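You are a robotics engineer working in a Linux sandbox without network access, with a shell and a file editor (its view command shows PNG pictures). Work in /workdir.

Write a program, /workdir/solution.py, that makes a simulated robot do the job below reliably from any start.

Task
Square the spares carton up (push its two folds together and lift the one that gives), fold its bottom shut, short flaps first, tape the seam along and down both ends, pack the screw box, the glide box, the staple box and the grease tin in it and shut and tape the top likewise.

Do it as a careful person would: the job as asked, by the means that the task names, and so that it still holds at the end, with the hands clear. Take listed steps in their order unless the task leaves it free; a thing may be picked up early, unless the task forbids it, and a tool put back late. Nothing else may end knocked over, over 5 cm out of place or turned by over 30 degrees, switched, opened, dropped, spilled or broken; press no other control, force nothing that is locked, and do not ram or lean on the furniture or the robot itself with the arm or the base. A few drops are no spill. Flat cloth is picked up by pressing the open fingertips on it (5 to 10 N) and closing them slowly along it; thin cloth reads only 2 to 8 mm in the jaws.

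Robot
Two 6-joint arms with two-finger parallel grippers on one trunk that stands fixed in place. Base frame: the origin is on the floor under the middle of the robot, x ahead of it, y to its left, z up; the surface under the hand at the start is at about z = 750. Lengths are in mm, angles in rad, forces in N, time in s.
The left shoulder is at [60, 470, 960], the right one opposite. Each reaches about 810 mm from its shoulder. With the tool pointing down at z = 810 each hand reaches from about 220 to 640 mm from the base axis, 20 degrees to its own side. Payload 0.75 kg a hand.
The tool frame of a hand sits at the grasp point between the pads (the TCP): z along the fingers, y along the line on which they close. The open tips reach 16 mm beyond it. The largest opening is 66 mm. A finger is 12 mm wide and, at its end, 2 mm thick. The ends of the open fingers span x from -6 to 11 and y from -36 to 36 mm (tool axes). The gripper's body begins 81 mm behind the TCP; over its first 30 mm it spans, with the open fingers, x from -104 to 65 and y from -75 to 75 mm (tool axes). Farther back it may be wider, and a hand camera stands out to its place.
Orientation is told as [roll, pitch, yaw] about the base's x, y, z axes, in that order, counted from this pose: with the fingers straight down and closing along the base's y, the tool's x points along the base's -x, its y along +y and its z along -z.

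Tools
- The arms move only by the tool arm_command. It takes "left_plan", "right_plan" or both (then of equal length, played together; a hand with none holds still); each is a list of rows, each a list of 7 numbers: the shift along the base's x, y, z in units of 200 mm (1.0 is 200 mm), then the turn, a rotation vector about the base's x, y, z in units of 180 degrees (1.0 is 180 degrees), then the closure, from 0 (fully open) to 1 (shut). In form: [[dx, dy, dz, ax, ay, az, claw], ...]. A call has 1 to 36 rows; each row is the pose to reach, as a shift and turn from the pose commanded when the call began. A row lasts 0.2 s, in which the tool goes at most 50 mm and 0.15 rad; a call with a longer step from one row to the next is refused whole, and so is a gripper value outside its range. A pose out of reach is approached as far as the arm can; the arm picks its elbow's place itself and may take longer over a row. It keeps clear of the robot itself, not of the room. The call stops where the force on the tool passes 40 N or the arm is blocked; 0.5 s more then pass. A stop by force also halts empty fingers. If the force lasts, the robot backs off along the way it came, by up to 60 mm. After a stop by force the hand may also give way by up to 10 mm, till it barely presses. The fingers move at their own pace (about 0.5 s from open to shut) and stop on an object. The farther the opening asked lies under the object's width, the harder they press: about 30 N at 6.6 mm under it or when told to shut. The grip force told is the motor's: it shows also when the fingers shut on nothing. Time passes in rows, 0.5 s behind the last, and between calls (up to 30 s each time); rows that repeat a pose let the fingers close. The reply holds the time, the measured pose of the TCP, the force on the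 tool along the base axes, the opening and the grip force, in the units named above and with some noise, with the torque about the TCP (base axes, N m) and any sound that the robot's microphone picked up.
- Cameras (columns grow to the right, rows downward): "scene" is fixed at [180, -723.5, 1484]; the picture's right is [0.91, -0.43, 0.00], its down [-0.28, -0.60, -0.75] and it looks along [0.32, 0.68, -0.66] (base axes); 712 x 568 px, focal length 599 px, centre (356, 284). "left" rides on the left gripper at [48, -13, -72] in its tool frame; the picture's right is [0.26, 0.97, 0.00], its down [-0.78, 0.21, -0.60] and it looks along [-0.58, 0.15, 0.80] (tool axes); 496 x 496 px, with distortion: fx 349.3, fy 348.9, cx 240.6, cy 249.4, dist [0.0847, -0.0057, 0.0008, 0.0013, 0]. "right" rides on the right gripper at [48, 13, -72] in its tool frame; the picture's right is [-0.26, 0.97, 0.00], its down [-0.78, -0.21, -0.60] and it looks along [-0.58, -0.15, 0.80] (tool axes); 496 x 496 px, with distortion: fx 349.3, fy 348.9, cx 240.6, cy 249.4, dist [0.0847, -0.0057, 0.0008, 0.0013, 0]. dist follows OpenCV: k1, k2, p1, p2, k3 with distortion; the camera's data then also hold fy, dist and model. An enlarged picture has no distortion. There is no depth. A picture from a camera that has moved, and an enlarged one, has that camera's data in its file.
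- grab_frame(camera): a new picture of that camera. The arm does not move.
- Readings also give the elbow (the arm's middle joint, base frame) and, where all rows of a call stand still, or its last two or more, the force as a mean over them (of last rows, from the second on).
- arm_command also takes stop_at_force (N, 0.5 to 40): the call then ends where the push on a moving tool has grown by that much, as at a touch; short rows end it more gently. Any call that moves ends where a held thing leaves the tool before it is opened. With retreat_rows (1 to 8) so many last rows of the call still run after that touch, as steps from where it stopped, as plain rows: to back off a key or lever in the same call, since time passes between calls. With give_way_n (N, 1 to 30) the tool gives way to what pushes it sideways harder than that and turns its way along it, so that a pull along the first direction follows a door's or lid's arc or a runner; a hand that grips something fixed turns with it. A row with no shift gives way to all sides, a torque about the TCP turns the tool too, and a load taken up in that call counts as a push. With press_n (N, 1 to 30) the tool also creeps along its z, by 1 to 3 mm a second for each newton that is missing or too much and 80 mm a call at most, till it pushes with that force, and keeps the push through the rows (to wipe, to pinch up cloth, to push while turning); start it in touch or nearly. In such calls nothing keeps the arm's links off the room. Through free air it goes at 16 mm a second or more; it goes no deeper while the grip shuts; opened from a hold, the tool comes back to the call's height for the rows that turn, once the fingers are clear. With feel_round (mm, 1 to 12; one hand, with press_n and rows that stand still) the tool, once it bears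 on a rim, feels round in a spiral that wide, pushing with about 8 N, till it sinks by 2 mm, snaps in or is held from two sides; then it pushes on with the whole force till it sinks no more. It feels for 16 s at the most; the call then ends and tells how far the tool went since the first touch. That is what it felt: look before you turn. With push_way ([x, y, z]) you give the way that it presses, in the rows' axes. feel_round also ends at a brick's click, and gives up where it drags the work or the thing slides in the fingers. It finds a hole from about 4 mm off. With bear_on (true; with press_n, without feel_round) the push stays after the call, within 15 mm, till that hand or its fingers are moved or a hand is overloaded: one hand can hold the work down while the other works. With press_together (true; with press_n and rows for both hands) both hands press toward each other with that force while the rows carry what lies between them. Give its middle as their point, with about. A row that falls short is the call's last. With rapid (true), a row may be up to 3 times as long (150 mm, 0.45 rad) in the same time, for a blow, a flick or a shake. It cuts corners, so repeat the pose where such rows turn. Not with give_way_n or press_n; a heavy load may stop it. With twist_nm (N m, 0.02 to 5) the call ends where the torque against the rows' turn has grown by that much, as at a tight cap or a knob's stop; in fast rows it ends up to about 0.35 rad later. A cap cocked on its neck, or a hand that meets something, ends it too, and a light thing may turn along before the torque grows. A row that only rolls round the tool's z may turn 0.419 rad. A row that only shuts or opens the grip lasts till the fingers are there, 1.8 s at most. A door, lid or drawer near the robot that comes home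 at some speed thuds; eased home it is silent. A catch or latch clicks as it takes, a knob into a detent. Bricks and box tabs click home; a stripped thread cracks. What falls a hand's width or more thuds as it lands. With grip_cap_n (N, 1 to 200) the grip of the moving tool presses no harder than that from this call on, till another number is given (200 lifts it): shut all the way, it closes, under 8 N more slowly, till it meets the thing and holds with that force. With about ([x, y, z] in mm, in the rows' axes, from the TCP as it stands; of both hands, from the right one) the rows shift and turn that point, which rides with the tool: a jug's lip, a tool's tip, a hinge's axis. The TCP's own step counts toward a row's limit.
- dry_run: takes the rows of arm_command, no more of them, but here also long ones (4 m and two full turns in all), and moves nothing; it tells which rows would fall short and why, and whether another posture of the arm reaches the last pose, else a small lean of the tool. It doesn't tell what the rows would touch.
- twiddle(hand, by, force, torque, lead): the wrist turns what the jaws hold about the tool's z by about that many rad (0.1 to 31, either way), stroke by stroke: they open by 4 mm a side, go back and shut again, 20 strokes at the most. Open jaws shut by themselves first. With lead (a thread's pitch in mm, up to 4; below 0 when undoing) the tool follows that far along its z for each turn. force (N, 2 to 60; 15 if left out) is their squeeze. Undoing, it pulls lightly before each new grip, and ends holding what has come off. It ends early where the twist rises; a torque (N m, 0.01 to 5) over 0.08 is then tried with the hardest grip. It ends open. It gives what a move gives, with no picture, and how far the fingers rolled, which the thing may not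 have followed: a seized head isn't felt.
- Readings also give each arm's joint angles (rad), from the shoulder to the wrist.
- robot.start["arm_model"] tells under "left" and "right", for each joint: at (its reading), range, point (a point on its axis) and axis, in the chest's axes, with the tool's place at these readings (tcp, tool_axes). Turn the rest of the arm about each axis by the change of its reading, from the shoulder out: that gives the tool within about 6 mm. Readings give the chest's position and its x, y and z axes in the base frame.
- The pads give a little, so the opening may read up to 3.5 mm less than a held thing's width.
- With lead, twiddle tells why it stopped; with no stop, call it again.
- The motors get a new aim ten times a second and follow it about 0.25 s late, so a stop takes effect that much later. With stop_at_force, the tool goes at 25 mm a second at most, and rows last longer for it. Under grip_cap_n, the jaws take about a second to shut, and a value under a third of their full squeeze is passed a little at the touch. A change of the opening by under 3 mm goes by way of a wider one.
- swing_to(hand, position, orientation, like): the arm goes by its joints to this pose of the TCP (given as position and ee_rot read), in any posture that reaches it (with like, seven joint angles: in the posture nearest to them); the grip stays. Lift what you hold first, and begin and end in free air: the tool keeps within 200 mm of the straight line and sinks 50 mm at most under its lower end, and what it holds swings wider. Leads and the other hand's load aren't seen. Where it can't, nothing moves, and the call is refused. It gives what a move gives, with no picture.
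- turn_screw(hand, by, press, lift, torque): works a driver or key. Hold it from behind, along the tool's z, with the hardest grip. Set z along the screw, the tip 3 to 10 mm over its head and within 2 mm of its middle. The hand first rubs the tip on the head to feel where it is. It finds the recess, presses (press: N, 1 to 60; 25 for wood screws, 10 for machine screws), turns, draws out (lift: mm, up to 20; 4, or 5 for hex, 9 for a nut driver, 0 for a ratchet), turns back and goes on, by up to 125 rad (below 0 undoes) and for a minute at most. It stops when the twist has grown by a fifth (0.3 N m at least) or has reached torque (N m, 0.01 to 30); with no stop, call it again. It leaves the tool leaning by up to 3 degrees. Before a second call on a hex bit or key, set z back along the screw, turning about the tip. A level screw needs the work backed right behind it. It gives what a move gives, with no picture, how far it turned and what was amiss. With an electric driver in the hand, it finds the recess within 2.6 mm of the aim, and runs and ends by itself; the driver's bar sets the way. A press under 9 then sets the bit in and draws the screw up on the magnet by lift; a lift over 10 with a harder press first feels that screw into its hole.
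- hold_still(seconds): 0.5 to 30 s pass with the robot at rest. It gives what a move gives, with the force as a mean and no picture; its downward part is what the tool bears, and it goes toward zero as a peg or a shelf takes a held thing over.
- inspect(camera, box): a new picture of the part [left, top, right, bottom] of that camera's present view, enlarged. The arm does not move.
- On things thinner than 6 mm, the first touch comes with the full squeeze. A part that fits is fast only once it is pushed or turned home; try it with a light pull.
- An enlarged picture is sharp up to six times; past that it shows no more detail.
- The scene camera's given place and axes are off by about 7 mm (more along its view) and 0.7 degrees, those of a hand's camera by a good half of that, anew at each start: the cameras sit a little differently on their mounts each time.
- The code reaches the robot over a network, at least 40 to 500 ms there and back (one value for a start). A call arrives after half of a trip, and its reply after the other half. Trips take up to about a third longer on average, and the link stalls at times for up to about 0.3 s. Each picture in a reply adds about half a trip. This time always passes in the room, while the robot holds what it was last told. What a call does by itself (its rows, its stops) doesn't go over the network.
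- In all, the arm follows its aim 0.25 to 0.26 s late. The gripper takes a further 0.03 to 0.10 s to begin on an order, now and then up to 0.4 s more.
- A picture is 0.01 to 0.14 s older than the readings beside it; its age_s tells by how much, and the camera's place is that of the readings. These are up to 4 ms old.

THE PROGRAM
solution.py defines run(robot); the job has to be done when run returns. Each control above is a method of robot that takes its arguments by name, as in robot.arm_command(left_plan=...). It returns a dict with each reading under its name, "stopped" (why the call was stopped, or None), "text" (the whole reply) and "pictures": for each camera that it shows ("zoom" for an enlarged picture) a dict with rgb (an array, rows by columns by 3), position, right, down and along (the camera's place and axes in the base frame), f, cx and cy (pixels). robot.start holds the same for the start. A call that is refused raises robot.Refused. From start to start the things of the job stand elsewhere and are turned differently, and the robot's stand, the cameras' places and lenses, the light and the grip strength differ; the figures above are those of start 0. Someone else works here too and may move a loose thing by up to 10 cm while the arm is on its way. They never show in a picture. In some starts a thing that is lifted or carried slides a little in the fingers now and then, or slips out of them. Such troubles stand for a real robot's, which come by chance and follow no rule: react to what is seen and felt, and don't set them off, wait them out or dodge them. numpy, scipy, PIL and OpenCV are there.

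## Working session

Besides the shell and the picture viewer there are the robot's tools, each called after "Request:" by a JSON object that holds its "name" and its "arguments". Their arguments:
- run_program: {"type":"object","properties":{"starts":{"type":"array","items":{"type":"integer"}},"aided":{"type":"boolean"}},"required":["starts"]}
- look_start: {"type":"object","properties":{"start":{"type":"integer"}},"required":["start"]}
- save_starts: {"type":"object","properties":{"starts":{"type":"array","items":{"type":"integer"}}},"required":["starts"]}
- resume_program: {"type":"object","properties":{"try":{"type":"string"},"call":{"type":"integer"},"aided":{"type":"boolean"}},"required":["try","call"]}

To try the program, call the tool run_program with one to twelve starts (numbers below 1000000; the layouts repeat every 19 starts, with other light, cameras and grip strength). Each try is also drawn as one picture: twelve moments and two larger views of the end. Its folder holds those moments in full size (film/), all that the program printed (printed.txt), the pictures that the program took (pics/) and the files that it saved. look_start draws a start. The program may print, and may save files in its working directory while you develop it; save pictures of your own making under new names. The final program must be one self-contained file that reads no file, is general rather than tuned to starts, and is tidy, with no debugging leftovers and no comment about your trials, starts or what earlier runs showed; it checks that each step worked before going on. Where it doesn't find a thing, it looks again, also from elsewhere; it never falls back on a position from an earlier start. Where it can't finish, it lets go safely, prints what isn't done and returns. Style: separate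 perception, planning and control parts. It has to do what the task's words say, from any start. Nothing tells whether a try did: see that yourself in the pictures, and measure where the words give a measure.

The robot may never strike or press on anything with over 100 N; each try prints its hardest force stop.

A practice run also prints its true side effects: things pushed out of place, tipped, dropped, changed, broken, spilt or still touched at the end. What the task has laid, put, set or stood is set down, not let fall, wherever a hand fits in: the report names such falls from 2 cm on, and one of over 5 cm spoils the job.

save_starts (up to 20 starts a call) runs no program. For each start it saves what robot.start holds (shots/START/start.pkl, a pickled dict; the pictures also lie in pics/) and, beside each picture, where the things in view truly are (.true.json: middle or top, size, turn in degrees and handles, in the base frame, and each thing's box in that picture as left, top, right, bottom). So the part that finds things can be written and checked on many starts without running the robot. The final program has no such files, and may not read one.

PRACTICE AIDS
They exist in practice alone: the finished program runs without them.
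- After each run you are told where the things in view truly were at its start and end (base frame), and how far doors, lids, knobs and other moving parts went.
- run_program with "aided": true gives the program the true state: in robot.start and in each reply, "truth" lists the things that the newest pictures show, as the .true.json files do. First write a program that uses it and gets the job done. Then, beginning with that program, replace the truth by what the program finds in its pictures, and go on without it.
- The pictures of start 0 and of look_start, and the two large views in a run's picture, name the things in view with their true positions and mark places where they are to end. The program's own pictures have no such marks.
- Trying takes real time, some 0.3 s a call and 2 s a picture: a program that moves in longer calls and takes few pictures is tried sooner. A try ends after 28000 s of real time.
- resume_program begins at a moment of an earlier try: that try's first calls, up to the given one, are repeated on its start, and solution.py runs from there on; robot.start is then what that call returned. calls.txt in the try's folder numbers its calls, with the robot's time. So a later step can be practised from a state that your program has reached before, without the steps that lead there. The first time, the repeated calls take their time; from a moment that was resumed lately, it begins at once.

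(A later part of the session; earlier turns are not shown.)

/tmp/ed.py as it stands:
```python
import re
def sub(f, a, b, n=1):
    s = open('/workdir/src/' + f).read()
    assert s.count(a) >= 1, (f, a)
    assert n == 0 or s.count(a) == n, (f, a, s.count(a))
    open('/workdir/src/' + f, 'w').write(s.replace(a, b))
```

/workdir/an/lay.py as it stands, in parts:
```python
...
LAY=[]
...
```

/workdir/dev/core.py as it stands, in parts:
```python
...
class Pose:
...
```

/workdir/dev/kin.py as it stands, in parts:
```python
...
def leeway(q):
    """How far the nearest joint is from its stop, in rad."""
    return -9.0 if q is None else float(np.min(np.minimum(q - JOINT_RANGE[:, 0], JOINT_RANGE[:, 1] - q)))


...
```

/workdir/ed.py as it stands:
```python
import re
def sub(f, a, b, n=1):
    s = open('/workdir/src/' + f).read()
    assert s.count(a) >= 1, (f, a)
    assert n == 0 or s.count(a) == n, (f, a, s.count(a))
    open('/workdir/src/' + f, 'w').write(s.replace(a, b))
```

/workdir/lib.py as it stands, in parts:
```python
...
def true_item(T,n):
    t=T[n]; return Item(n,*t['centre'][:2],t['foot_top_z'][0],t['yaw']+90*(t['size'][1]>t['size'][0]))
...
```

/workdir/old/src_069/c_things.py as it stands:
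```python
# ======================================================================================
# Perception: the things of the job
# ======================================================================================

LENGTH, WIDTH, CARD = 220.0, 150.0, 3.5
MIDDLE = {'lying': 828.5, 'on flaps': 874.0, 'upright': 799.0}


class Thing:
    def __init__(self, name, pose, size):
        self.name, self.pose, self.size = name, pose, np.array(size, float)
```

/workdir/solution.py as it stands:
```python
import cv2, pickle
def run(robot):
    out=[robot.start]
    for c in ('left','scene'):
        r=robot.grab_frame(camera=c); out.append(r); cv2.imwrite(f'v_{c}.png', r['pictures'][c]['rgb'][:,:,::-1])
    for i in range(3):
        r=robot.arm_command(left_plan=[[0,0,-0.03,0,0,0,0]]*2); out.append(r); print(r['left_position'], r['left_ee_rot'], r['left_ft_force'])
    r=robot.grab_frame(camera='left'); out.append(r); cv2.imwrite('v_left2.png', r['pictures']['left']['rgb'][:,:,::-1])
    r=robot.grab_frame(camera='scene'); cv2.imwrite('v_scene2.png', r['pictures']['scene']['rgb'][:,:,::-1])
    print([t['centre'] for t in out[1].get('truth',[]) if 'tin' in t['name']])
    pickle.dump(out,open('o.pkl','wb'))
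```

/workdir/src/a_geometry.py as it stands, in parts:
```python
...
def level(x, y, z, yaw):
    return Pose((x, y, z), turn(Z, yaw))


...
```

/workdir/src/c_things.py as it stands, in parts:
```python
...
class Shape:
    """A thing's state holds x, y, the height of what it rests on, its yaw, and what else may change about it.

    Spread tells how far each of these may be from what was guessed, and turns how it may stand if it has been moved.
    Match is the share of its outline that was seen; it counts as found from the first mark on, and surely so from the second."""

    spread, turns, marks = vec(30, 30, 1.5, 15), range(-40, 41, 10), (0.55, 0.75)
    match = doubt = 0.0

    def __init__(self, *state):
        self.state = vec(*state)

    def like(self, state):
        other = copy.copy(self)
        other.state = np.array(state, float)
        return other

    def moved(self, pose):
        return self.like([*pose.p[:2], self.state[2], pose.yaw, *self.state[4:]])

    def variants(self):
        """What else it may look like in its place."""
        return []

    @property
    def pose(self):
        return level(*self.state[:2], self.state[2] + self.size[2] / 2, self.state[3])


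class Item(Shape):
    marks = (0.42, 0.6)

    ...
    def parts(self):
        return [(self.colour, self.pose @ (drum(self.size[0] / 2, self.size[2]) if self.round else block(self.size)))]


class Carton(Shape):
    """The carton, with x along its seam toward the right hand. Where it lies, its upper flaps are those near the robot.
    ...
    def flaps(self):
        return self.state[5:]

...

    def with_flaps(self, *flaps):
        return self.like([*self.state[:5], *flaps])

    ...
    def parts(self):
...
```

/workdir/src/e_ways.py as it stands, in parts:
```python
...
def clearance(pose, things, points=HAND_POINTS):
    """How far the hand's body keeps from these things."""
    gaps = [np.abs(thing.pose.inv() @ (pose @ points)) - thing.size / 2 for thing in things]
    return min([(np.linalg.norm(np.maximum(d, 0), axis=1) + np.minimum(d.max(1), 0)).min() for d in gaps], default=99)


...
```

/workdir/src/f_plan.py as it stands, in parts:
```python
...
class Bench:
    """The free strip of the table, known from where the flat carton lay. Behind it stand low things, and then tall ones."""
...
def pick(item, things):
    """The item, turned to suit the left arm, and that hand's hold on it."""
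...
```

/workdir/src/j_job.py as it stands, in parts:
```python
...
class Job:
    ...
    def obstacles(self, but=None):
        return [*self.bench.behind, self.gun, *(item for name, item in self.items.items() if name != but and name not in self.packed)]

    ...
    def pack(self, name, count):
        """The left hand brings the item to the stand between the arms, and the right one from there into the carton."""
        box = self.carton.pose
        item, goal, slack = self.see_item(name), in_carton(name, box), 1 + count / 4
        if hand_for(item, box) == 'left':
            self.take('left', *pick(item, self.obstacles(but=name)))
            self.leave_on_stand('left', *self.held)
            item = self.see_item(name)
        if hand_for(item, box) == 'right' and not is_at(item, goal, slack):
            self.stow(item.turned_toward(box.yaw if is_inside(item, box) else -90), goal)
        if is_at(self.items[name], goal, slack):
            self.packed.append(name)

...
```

View /workdir/view/a.png

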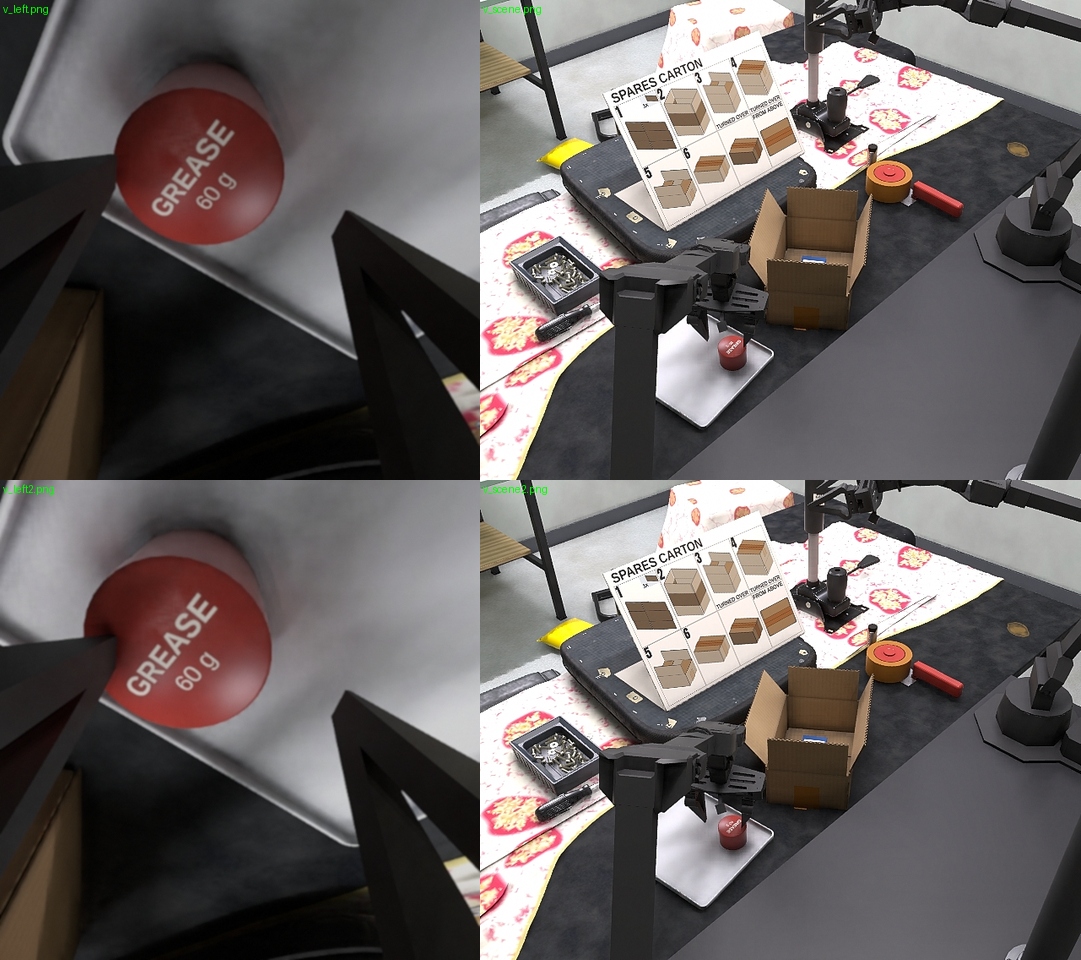

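```bash
cd /workdir && cat src/*.py > solution.py; cat an/plans.py; cat an/lay.py | head -30; ls shots | head -30 | tr '\n' ' '
```

```text
exec(open('/workdir/an/lay.py').read().split("if __name__")[0])
DENSE=np.array([(x,y,z) for x in np.linspace(-33,38,6) for y in np.linspace(-75,75,13) for z in (-78,-103)]+[(x,s*y,z) for s in (-1,1) for x in (-6,11) for y,z in ((36,16),(42,-10),(50,-40))]+HAND_POINTS.tolist(),float)
for n,T in enumerate(LAY):
    c=T['spares carton']; flat=level(*c['centre'][:2],828,c['yaw']); B=Bench(flat)
    items=[true_item(T,k) for k in ITEMS]; things=[*B.behind,*items]
    out=[]
    for tag,car in (('up1',Carton(B.free_x,flat.p[1]-8,-90,True,False,85)),('side',Carton(B.work_x,-150,-50,False,False,90,(90,)*4)),('up2',Carton(B.work_x,-140,-88,True,True,90))):
        rolled=car.rolled(); w=Carrying(car,B.resting_places(rolled.pose.p[2]),things,B.rolling)
        cl=[min(clearance(w.clasps[0].hand(P,g),items,DENSE) for g in (0,25)) for P in (w.start,w.end)]
        lw=min(leeway('left',w.clasps[0].hand(P,g),True) for P in (w.start,w.end) for g in (0,25))
        out.append('%s sp%.0f R%.0f y%.0f sl%.0f clr %3.0f %3.0f lw%.2f'%(tag,w.clasps[0].spot[1],math.degrees(math.atan2(w.clasps[1].outward[1],w.clasps[1].outward[2])),w.goal.p[1],math.degrees(math.atan2(w.clasps[0].outward[1],w.clasps[0].outward[2])),*cl,lw))
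    print('%2d'%n,'x%.0f'%B.work_x,'near y %4.0f'%min(i.pose.p[1] for i in items),' | '.join(out))
exec(open('/workdir/lib.py').read())
LAY=[]
for n in range(19):
    T={}
    for f in glob.glob(f'shots/{n}/pics/*.true.json'):
        j=json.load(open(f)); j=j if isinstance(j,list) else j.get('things',j)
        T.update({t['name'].replace('spares carton ',''):t for t in j})
    if 'spares carton' not in T: T['spares carton']=dict(centre=[445,-66,752],yaw=-93)
    LAY.append(T)
SIZE={'screw box':(75,50,35),'glide box':(70,52,55),'staple box':(80,45,28),'grease tin':(52,52,40)}
HANDPTS=np.array([(x,y,z) for x in (-33,0,38) for y in np.linspace(-75,75,9) for z in (-78,-103)]+[(65,y,z) for y in (-25,0,25) for z in (-72,-95)]+[(-108,y,z) for y in (-25,25) for z in (-100,-143)]+[(x,y,z) for x in (-35,35) for y in (-35,35) for z in (-140,-200,-240)])
def item_clear(T,P,extra=()):
    pts=P@np.vstack([HANDPTS,*extra]); best=999
    for n,s in SIZE.items():
        t=T[n]; q=level(*t['centre'],t['yaw']).inv()@pts; d=np.abs(q)-np.array(t['size'])/2
        best=min(best,(np.linalg.norm(np.maximum(d,0),axis=1)+np.minimum(d.max(1),0)).min())
    return best
if __name__=='__main__' and len(sys.argv)>1:
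  print(LAY[0]['glide box'],LAY[0]['picking tray'])
  for n,T in enumerate(LAY):
    c=T['spares carton']; C=level(*c['centre'][:2],750,c['yaw']); u,v=C.R[:,0],C.R[:,1]; out=[]
    for t in (30,25,20):
        P=tool_with(vec(3,-2,16),C@vec(-118,0,0),turn(v,-t)@aim(-Z,-u)); out.append('%4.0f %4.0f |'%(item_clear(T,P),stretch('left',P)))
    g=T.get('red tape gun'); s=T.get('screw'); l=T.get('carton leaflet')
    print(n,c['centre'][:2],c['yaw'],*out,'lw',(C.inv()@T['left wall']['centre']).round() if 'left wall' in T else '', 'gun',g and (g['centre'],g['yaw']),'tray',T['picking tray']['centre'][:2],T['picking tray']['yaw'],'leaf',l and l['centre'][:2])
0 1 10 11 12 13 14 15 16 17 18 2 3 4 5 6 7 8 9 
```

```bash
cd /workdir && cat > /tmp/e.py <<'E'
from ed import sub
sub('c_things.py','''    def with_flaps(self, *flaps):''','''    @property
    def bulk(self):
        """The block that it takes up with its flaps."""
        corners = self.pose.inv() @ np.concatenate([part for _, part in self.parts()])
        return SimpleNamespace(pose=self.pose @ Pose((corners.min(0) + corners.max(0)) / 2), size=np.ptp(corners, axis=0))

    def with_flaps(self, *flaps):''')
sub('j_job.py','''pick(item, self.obstacles(but=name))''','''pick(item, [self.carton.bulk, *self.obstacles(but=name)])''')
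E
./py /tmp/e.py; ls shots/8/pics; cat > an/picks.py <<'E'
exec(open('/workdir/an/lay.py').read().split("if __name__")[0])
for n,T in enumerate(LAY):
    c=T['spares carton']; flat=level(*c['centre'][:2],828,c['yaw']); B=Bench(flat)
    items={k:true_item(T,k) for k in STACKS}; out=[]
    for k in STACKS:
        it=items.pop(k); things=[*B.behind,*items.values()]; worst=[99,99,99,9]
        for dx,dy,yaw in ((0,0,-55),(8,12,-50),(-8,12,-58),(0,-8,-50)):
            car=Carton(B.work_x+dx,-150+dy,yaw,False,True,88,(0,0,-19,-19))
            for j,th in enumerate((things,things+[car.bulk])):
                t,h=pick(it,th); H=t.pose@h; worst[j]=min(worst[j],*(clearance(H+r*Z,[car.bulk]) for r in (0,25,50,100)),*(clearance(H+r*Z,[car.bulk],FINGER_POINTS) for r in (0,50,100)))
            worst[2]=min(worst[2],clearance(H,things)); worst[3]=min(worst[3],leeway('left',H))
        out.append('%s %3.0f>%3.0f o%2.0f lw%.2f'%(k[:2],*worst))
    print('%2d'%n,' | '.join(out))
E
./py an/picks.py
```

```text
000_left.json
000_left.png
000_left.true.json
000_right.json
000_right.png
000_right.true.json
000_scene.json
000_scene.png
000_scene.true.json
 0 sc  75> 75 o53 lw0.49 | gl  99> 99 o92 lw0.71 | st  99> 99 o34 lw0.52 | gr  99> 99 o99 lw0.69
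 1 sc  99> 99 o65 lw0.67 | gl  99> 99 o61 lw0.60 | st  56> 56 o34 lw0.52 | gr  99> 99 o70 lw0.66
 2 sc  99> 99 o65 lw0.58 | gl  99> 99 o57 lw0.74 | st  99> 99 o34 lw0.66 | gr  99> 99 o69 lw0.54
 3 sc  99> 99 o41 lw0.61 | gl  99> 99 o66 lw0.69 | st  99> 99 o68 lw0.46 | gr  99> 99 o36 lw0.68
 4 sc  66> 66 o65 lw0.69 | gl  99> 99 o61 lw0.67 | st  65> 65 o34 lw0.52 | gr  99> 99 o73 lw0.62
 5 sc  99> 99 o41 lw0.65 | gl  99> 99 o92 lw0.74 | st  99> 99 o78 lw0.57 | gr  99> 99 o46 lw0.56
 6 sc  49> 49 o39 lw0.43 | gl -13> 19 o87 lw0.54 | st  50> 50 o73 lw0.64 | gr  -9> 17 o37 lw0.24
 7 sc  12> 12 o64 lw0.64 | gl  99> 99 o61 lw0.73 | st  72> 72 o34 lw0.48 | gr  99> 99 o87 lw0.62
 8 sc  36> 36 o48 lw0.44 | gl  95> 95 o92 lw0.70 | st  99> 99 o53 lw0.63 | gr  -8> 21 o97 lw0.61
 9 sc  99> 99 o63 lw0.54 | gl  99> 99 o92 lw0.44 | st  99> 99 o56 lw0.47 | gr  99> 99 o99 lw0.41
10 sc  95> 95 o65 lw0.58 | gl  99> 99 o68 lw0.59 | st  99> 99 o34 lw0.65 | gr  99> 99 o99 lw0.45
11 sc  44> 44 o63 lw0.59 | gl  99> 99 o92 lw0.61 | st  99> 99 o56 lw0.65 | gr  13> 17 o99 lw0.71
12 sc  99> 99 o59 lw0.57 | gl  99> 99 o57 lw0.75 | st  99> 99 o28 lw0.66 | gr  99> 99 o70 lw0.54
13 sc  99> 99 o41 lw0.60 | gl  99> 99 o92 lw0.60 | st  99> 99 o36 lw0.68 | gr  99> 99 o70 lw0.67
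14 sc  99> 99 o65 lw0.43 | gl  99> 99 o76 lw0.55 | st  99> 99 o51 lw0.52 | gr  99> 99 o99 lw0.38
15 sc  99> 99 o51 lw0.59 | gl  32> 32 o92 lw0.72 | st  99> 99 o78 lw0.48 | gr  78> 78 o47 lw0.67
16 sc  99> 99 o65 lw0.67 | gl  99> 99 o61 lw0.74 | st  99> 99 o34 lw0.56 | gr  99> 99 o84 lw0.58
17 sc  99> 99 o67 lw0.61 | gl  61> 61 o63 lw0.52 | st  44> 44 o71 lw0.66 | gr  99> 99 o46 lw0.65
18 sc  99> 99 o41 lw0.67 | gl  99> 99 o92 lw0.56 | st  99> 99 o48 lw0.60 | gr  99> 99 o89 lw0.63
```

```bash
cd /workdir && cat src/*.py > solution.py && python3 -m py_compile solution.py && wc -l solution.py && diff -r src old/src_100; ls old; ls runs | tail -20; cat an/final.py; cat an/inside.py
```

```text
1860 solution.py
diff -r src/c_things.py old/src_100/c_things.py
104,109d103
<     @property
<     def bulk(self):
<         """The block that it takes up with its flaps."""
<         corners = self.pose.inv() @ np.concatenate([part for _, part in self.parts()])
<         return SimpleNamespace(pose=self.pose @ Pose((corners.min(0) + corners.max(0)) / 2), size=np.ptp(corners, axis=0))
< 
diff -r src/j_job.py old/src_100/j_job.py
245c245
<             self.take('left', *pick(item, [self.carton.bulk, *self.obstacles(but=name)]))
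---
>             self.take('left', *pick(item, self.obstacles(but=name)))
g_job_069.py
src_069
src_074
src_079
src_082
src_086
src_087
src_089
src_090
src_091
src_093
src_100
093_start115
094_start105
095_start105
096_start105
097_start105
098_start105
099_start105
100_start116
100_start117
100_start118
100_start119
100_start120
100_start121
100_start122
100_start123
100_start124
100_start125
100_start126
100_start127
101_start122
from lib import *
from multiprocessing import Pool
S0=pickle.load(open(sorted(glob.glob('/workdir/runs/086*/start.pkl'))[0],'rb'))
def load(d):
    C=Calibration(S0); out=[]
    for f in sorted(glob.glob(d+'/pics/*.png'),key=lambda f:int(os.path.basename(f).split('_')[0])):
        n,side=os.path.basename(f)[:-4].split('_')[:2]
        if side not in SIDES or int(n)==0: continue
        p=json.load(open(f[:-3]+'json')); q=posture(side,camera_pose(p)@C.mount[side].inv())
        P=Picture({**p,'rgb':cv2.imread(f)[:,:,::-1]},side,q,66); P.call=int(n); out.append(C.place(P))
    C.fit(out[:16]); flat=discover(Carton(0,0,-90,True,False,2),out[:16])
    for _ in range(2): C.anchor(flat,out[:16]); flat=refine(flat.opened(2),out[:16])
    for P in out: C.place(P)
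    return out,Bench(flat.opened(90).pose)
def ortho(c,p,o,u,v,nu,nv):
    g=o+np.arange(nu)[None,:,None]*u+np.arange(nv)[:,None,None]*v
    px=p.project(c.pose@g).astype(np.float32); return cv2.remap(p.rgb,px[...,0],px[...,1],cv2.INTER_CUBIC)
def one(d):
    P,B=load(d); sides=''.join(p.side[0] for p in P); ims=[]; txt=[]
    for i in range(22,len(P)-1):
        if sides[i-3:i+2]=='llllr' and P[i].call-P[i-1].call>30:
            Q=P[i:i+2]; w=B.work_place(800); c=recognise([Carton(*w.p[:2],-50,False,b,90,(90,)*4) for b in (False,True)],Q)
            if c is None: txt.append('none'); continue
            im=np.hstack([ortho(c,Q[0],vec(-113.5,-80,-55),Y,Z,160,110).transpose(1,0,2)[::-1],ortho(c,Q[0],vec(-125,80,51.5),X,-Y,250,160),ortho(c,Q[1],vec(113.5,80,55),-Z,-Y,110,160)])
            im=np.ascontiguousarray(im[20:140]); im[60,::6]=0; cv2.putText(im,d.split('start')[1]+('top' if c.lower_shut else 'bot'),(115,14),0,.45,(0,0,255),1); ims.append(im); txt.append(str(np.round(tape_cover(c,Q),2)))
    return d,ims,txt
if __name__=='__main__':
    ds=[d for r in sys.argv[1:] for d in sorted(glob.glob(f'/workdir/runs/{r}*'))]
    ims=[]
    for d,i,t in Pool(4).map(one,ds): print(d[14:],t); ims+=i
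    grid(ims,2,180 if len(ims)<14 else 140)
from lib import *
ims=[]
for d in [d for r in sys.argv[1:] for d in sorted(glob.glob(f'/workdir/runs/{r}*'))]:
    F=sorted(glob.glob(d+'/pics/*.png'),key=lambda f:int(os.path.basename(f).split('_')[0])); s=''.join(os.path.basename(f).split('_')[1][0] for f in F)
    i=s.rfind('lrrlrrrlll'); i=i if i>0 else s.rfind('lrrlr')
    a=cv2.imread(F[i])[::-1,::-1,::-1].copy(); b=cv2.imread(sorted(glob.glob(d+'/film/*.png'))[-1])[:,:,::-1]
    cv2.putText(a,d.split('start')[1],(10,40),0,1.2,(255,255,0),3); ims+=[a,b[60:,100:612]]
grid(ims,6,250)
```

```bash
cd /workdir; cat src/j_job.py
```

```text
# ======================================================================================
# The job
# ======================================================================================

class Job:
    """Each step is tried until a fresh look shows it done."""

    TRIES = 6

    def __init__(self, robot):
        self.arms = Arms(robot)
        self.eyes, self.troubles = Eyes(self.arms), (Trouble, robot.Refused, np.linalg.LinAlgError)
        self.carton = self.bench = self.gun = self.gun_home = self.held = None
        self.hoped, self.items, self.packed, self.cover, self.strips = [], {}, [], 0, 0

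    def steps(self):
        """For each step: its name, what it takes, and what shows that it is done."""
        placed = (self.place, lambda: self.bench.is_work_place(self.carton.pose))
        folded = (self.in_place(self.fold), lambda: self.carton.flaps[2:].min() > 33)
        taped = (self.in_place(self.tape), lambda: self.cover > (0.9 if self.strips < 2 else 0.5))
        put_back = ('put the tape gun back', self.put_gun_back, self.gun_is_back)
        return [('find the things', self.take_stock, lambda: self.gun and len(self.items) == len(ITEMS)),
                ('square the carton up', self.square_up, lambda: 74 < self.carton.corner < 104),
                ('stand it bottom up', self.roll, lambda: not self.carton.lying),
                ('place it for folding', *placed),
                ('fold the bottom shut', *folded),
                ('tape the bottom', *taped),
                put_back,
                ('lay it on its side', self.roll, lambda: self.carton.lying),
                ('stand it upright', self.roll, lambda: not self.carton.lying),
                ('place it for packing', *placed),
                ('open its flaps wide', self.in_place(self.splay), lambda: self.carton.flaps[2:].max() < -11),
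                *((f'pack the {name}', self.in_place(functools.partial(self.pack, name)), lambda name=name: name in self.packed) for name in STACKS),
                ('fold the top shut', *folded),
                ('tape the top', *taped),
                put_back]

    def in_place(self, work):
        """This work, unless the carton has first to be brought back to where the hands can do it."""
        return lambda count: (work if self.bench.is_work_place(self.carton.pose, 1.6) else self.place)(count)

    def run(self):
        steps = self.steps()
        while steps and self.attempt(*steps[0]):
            steps.pop(0)
        self.let_go()
        print('Not done: ' + ', '.join(step[0] for step in steps) if steps else 'The carton is packed, shut and taped.')

    def attempt(self, name, work, is_done):
        fresh = True
        for count in itertools.count():
            try:
                if not fresh:
                    self.see_carton()
                done = is_done()
                if done or count >= self.TRIES:
                    return done
                work(count)
                self.see_carton()
                fresh = True
            except self.troubles as trouble:
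                print(f'Trouble on try {count + 1} to {name}: {trouble}')
                self.let_go()
                fresh = self.carton is None
                if count >= self.TRIES:
                    return False

    @property
    def height(self):
        """Where the free air begins."""
        return max([STAND_TOP + 60] + [carton.top + 25 for carton in [self.carton, *self.hoped] if carton])

    def obstacles(self, but=None):
        return [*self.bench.behind, self.gun, *(item for name, item in self.items.items() if name != but and name not in self.packed)]

    def let_go(self):
        """Sets down what is held, and draws the hands back."""
        arms = self.arms
        for count in range(5):
            try:
                empty = [side for side in SIDES if not arms.holds(side)]
                backs = [arms.pose(side) @ Pose(-25 * (side in empty) * Z) + (0, -20, 20)[count % 3] * X for side in SIDES]
                arms.move(*([within_reach(side, back + rise * Z, 590) for rise in (8, 30)] for side, back in zip(SIDES, backs)),
                          claw=dict.fromkeys(empty, 0), step=15, grip_cap_n=200)
                for side in set(SIDES) - set(empty):
                    if self.held:
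                        self.leave_on_stand(side, *self.held)
                    else:
                        self.lay_gun_down()
                return arms.park(self.height, *SIDES)
            except self.troubles as trouble:
                print(f'Trouble in letting go: {trouble}')

    def see_carton(self):
        self.carton = self.eyes.find([*self.hoped, self.carton], self.height, 430, 52, left=0, right=50)
        self.hoped = []
        self.cover = min(tape_cover(self.carton, self.eyes.pictures)) if self.carton.flaps.min() > 80 else 0

    def seek(self, shape):
        """Yields the thing wherever a look about the table shows it."""
        for side in SIDES:
            self.arms.park(self.height, OTHER[side])
            yield from self.eyes.look_about([shape], self.height, side, self.bench.places(side), []).values()

    def locate(self, see_at, guesses, shape):
        """Looks at one guess after the other, and at last all over the table."""
        for guess in itertools.chain(guesses, self.seek(shape)):
            with contextlib.suppress(Unseen):
                return see_at(guess)
        raise Unseen(f'the {shape.name} was not found')

    def see_item(self, name):
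        return self.locate(self.see_item_at, [self.items[name], in_carton(name, self.carton.pose), on_stand(name, 'right')], on_table(name))

    def see_item_at(self, guess):
        """Looks with the hand that is to take it, while the other one keeps out of its way."""
        side, inside = hand_for(guess, self.carton.pose), is_inside(guess, self.carton.pose)
        self.arms.park(self.height, OTHER[side])
        self.items[guess.name] = self.eyes.find([guess] + inside * [guess.lowered_to(CARTON_FLOOR)], self.height, 270, 68, **{side: 0})
        return self.items[guess.name]

    def take_stock(self, count):
        """Calibrates the arms, and finds the carton, the items and the gun."""
        arms, eyes = self.arms, self.eyes
        for side in SIDES:
            arms.swing(side, SURVEY[0])
        pictures = eyes.survey(self.height - 20, 0.06 * count * (-1) ** count)
        flat = discover(Carton(0, 0, -90, True, False, 2), pictures)
        if not flat or arms.calibration.doubt > 4:
            raise Trouble('the flat carton was not found')
        for _ in range(2):
            arms.calibration.anchor(flat, pictures)
            flat = refine(flat.opened(2), pictures)
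        self.carton, self.bench = flat, Bench(flat.opened(90).pose)
        for side, shapes in (('left', [on_table(name) for name in ITEMS]), ('right', [Gun(0, 0, TABLE, 0, 0)])):
            found = eyes.look_about(shapes, self.height, side, self.bench.places(side), [] if count % 2 else pictures)
            self.gun = found.pop(Gun.name, self.gun)
            self.items.update(found)

    def square_up(self, count):
        folds, corner = Folds(self.carton, self.bench.free_x, self.obstacles()), self.carton.corner
        self.hoped = [self.carton.opened(angle) for angle in (85, 65, 45, 20)]
        if corner < 12:
            hands = meet_folds(self.arms, STAND_TOP + 40, folds, (0, -1.2, 1.2)[count % 3])
            self.hoped = [self.carton.opened(90).moved(folds.goal).opened(angle) for angle in (85, 65, 45, 20, 2)]
            lift_fold(self.arms, folds, *hands)
        else:
            meet_corners(self.arms, self.height, folds, corner)
        overbend(self.arms, folds, 30 if corner < 12 else min(corner, 74))

    def roll(self, _):
        rolled = self.carton.rolled()
        way = Carrying(self.carton, self.bench.resting_places(rolled.pose.p[2]), self.obstacles(), self.bench.rolling)
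        height, self.hoped = self.height, [rolled.moved(way.goal), self.carton.moved(way.goal)]
        carry(self.arms, height, way)

    def place(self, _):
        goal = self.bench.work_place(self.carton.pose.p[2])
        self.hoped = [self.carton.moved(goal)]
        if self.carton.lower_shut or self.carton.flaps[:2].min() > 70:
            slide(self.arms, self.height, self.carton.pose, goal)
        else:
            carry(self.arms, self.height, Carrying(self.carton, [goal], self.obstacles()))

    def splay(self, count):
        self.hoped = [self.carton.with_flaps(0, 0, -19, -19)]
        splay_long_flaps(self.arms, self.height, self.carton, 40 + 4 * count)

    def fold(self, _):
        """The long flaps follow only once the short ones are seen to be in."""
        packed, long = bool(self.packed), self.carton.flaps[2:]
        shorts_first, self.strips, self.gun_home = long.max() < 15, 0, None
        if shorts_first:
            height, self.hoped = self.height, [self.carton.with_flaps(90, 90, *long)]
            fold_short_flaps(self.arms, height, self.carton.pose, packed)
            self.carton = self.eyes.find(self.hoped, height, 430, 52, **({'right': 30} if packed else {'left': 0, 'right': 30}))
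            if min(short_flap_angle(self.carton, side, self.eyes.pictures) for side in SIDES[packed:]) < 74:
                raise Trouble('a short flap has not stayed in')
        self.hoped = [self.carton.with_flaps(70 if packed else 88, 88, 47, 47)]
        fold_long_flaps(self.arms, self.height, self.carton, packed and shorts_first)

    def see_gun(self):
        self.gun = self.locate(lambda guess: self.eyes.find([guess], self.height, 360, 66, right=0), [self.gun], self.gun)
        return gun_to_take(self.gun.frame, self.arms.calibration)

    def fetch_gun(self):
        self.arms.travel(self.height, right=on_gun(self.see_gun()) + 55 * Z, hold=1)
        frame = gun_to_take(self.eyes.confirm(self.gun, 'right').frame, self.arms.calibration)
        self.held, self.gun_home = None, self.gun_home or frame
        take_gun(self.arms, frame)

    def lay_gun_down(self):
        """It may have slid in the fingers, so the way down goes by how it is seen to hang."""
        self.arms.travel(self.height, right=self.gun_home @ gun_grip(UPRIGHT) + vec(70, 0, 330), hold=1)
        hold = self.eyes.hold_on_gun(self.height) or GUN_HOLD
        self.arms.park(self.height, 'left')
        put_gun(self.arms, self.gun_home, hold)

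    def gun_is_back(self):
        middles = [frame @ Pose(GUN_POINTS.mean(0)) for frame in (self.see_gun(), self.gun_home)]
        return np.all(np.less(middles[0].gap(middles[1]), (30, 0.25)))

    def put_gun_back(self, _):
        self.fetch_gun()
        self.lay_gun_down()

    def tape(self, _):
        arms, eyes = self.arms, self.eyes
        self.fetch_gun()
        strip = Strip(self.carton.pose, GUN_HOLD)
        arms.travel(self.height, right=strip.hand(*strip.ABOVE), hold=1)
        strip.hold = eyes.hold_on_gun(self.height)
        if not strip.hold or not is_firm(strip.hold):
            raise Trouble('the tape gun does not sit in the hand as it should')
        self.carton = eyes.find([self.carton], self.height, 400, 52, left=0)
        if self.carton.pose.gap(strip.box)[0] > 8:
            raise Trouble('the carton has been moved')
        arms.travel(self.height, right=strip.hand(*strip.NEAR[0]))
        self.hoped = [self.carton.with_flaps(90, 90, 90, 90)]
        lay_strip(arms, self.height, strip)
        self.strips += 1
        arms.move(arms.pose('left') + 100 * Z, arms.pose('right') + 130 * Z)
        arms.move(arms.command('left') + vec(-30, 130, 70), strip.hand(*strip.ABOVE), claw={'left': 0})
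        self.lay_gun_down()

    def take(self, side, item, hold):
        self.arms.park(self.height, OTHER[side])
        self.arms.travel(self.height, **{side: item.pose @ hold + 45 * Z}, hold=1)
        item = self.eyes.confirm(item, side)
        self.held = item.name, hold
        take_item(self.arms, side, item, hold)

    def leave_on_stand(self, side, name, hold):
        hand = on_stand(name, side).pose @ hold
        self.arms.travel(self.height, **{side: hand + 50 * Z})
        self.items[name] = on_stand(name, 'right')
        set_down(self.arms, side, hand, hand + 30 * Z)
        release(self.arms, side, hand + 60 * Z, hand + vec(100, -250 * END[side], 160))

    def pack(self, name, count):
        """The left hand brings the item to the stand between the arms, and the right one from there into the carton."""
        box = self.carton.pose
        item, goal, slack = self.see_item(name), in_carton(name, box), 1 + count / 4
        if hand_for(item, box) == 'left':
            self.take('left', *pick(item, [self.carton.bulk, *self.obstacles(but=name)]))
            self.leave_on_stand('left', *self.held)
            item = self.see_item(name)
        if hand_for(item, box) == 'right' and not is_at(item, goal, slack):
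            self.stow(item.turned_toward(box.yaw if is_inside(item, box) else -90), goal)
        if is_at(self.items[name], goal, slack):
            self.packed.append(name)

    def stow(self, item, goal):
        arms, (slant, room, straight) = self.arms, STACKS[item.name][2:]
        hold = item_grip(item, slant)
        self.take('right', item, hold)
        hand = goal.pose @ hold
        beside = hand + room * goal.pose.R[:, 0]
        above = lifted(beside, self.height, arms.load['right'])
        arms.travel(self.height, right=above)
        self.items[item.name] = goal
        if set_down(arms, 'right', hand, above.toward(beside, 0.4), beside + (straight + 21) * Z, hand + straight * Z) > 14:
            raise Trouble(f'the {item.name} has caught on something')
        release(arms, 'right', hand + 30 * Z, above)
        self.items[item.name] = self.eyes.confirm(goal, 'right')


def run(robot):
    Job(robot).run()
```

```bash
cd /workdir && cp -r src old/src_102 && cmp <(cat src/*.py) solution.py && echo same
```

```text
same
```

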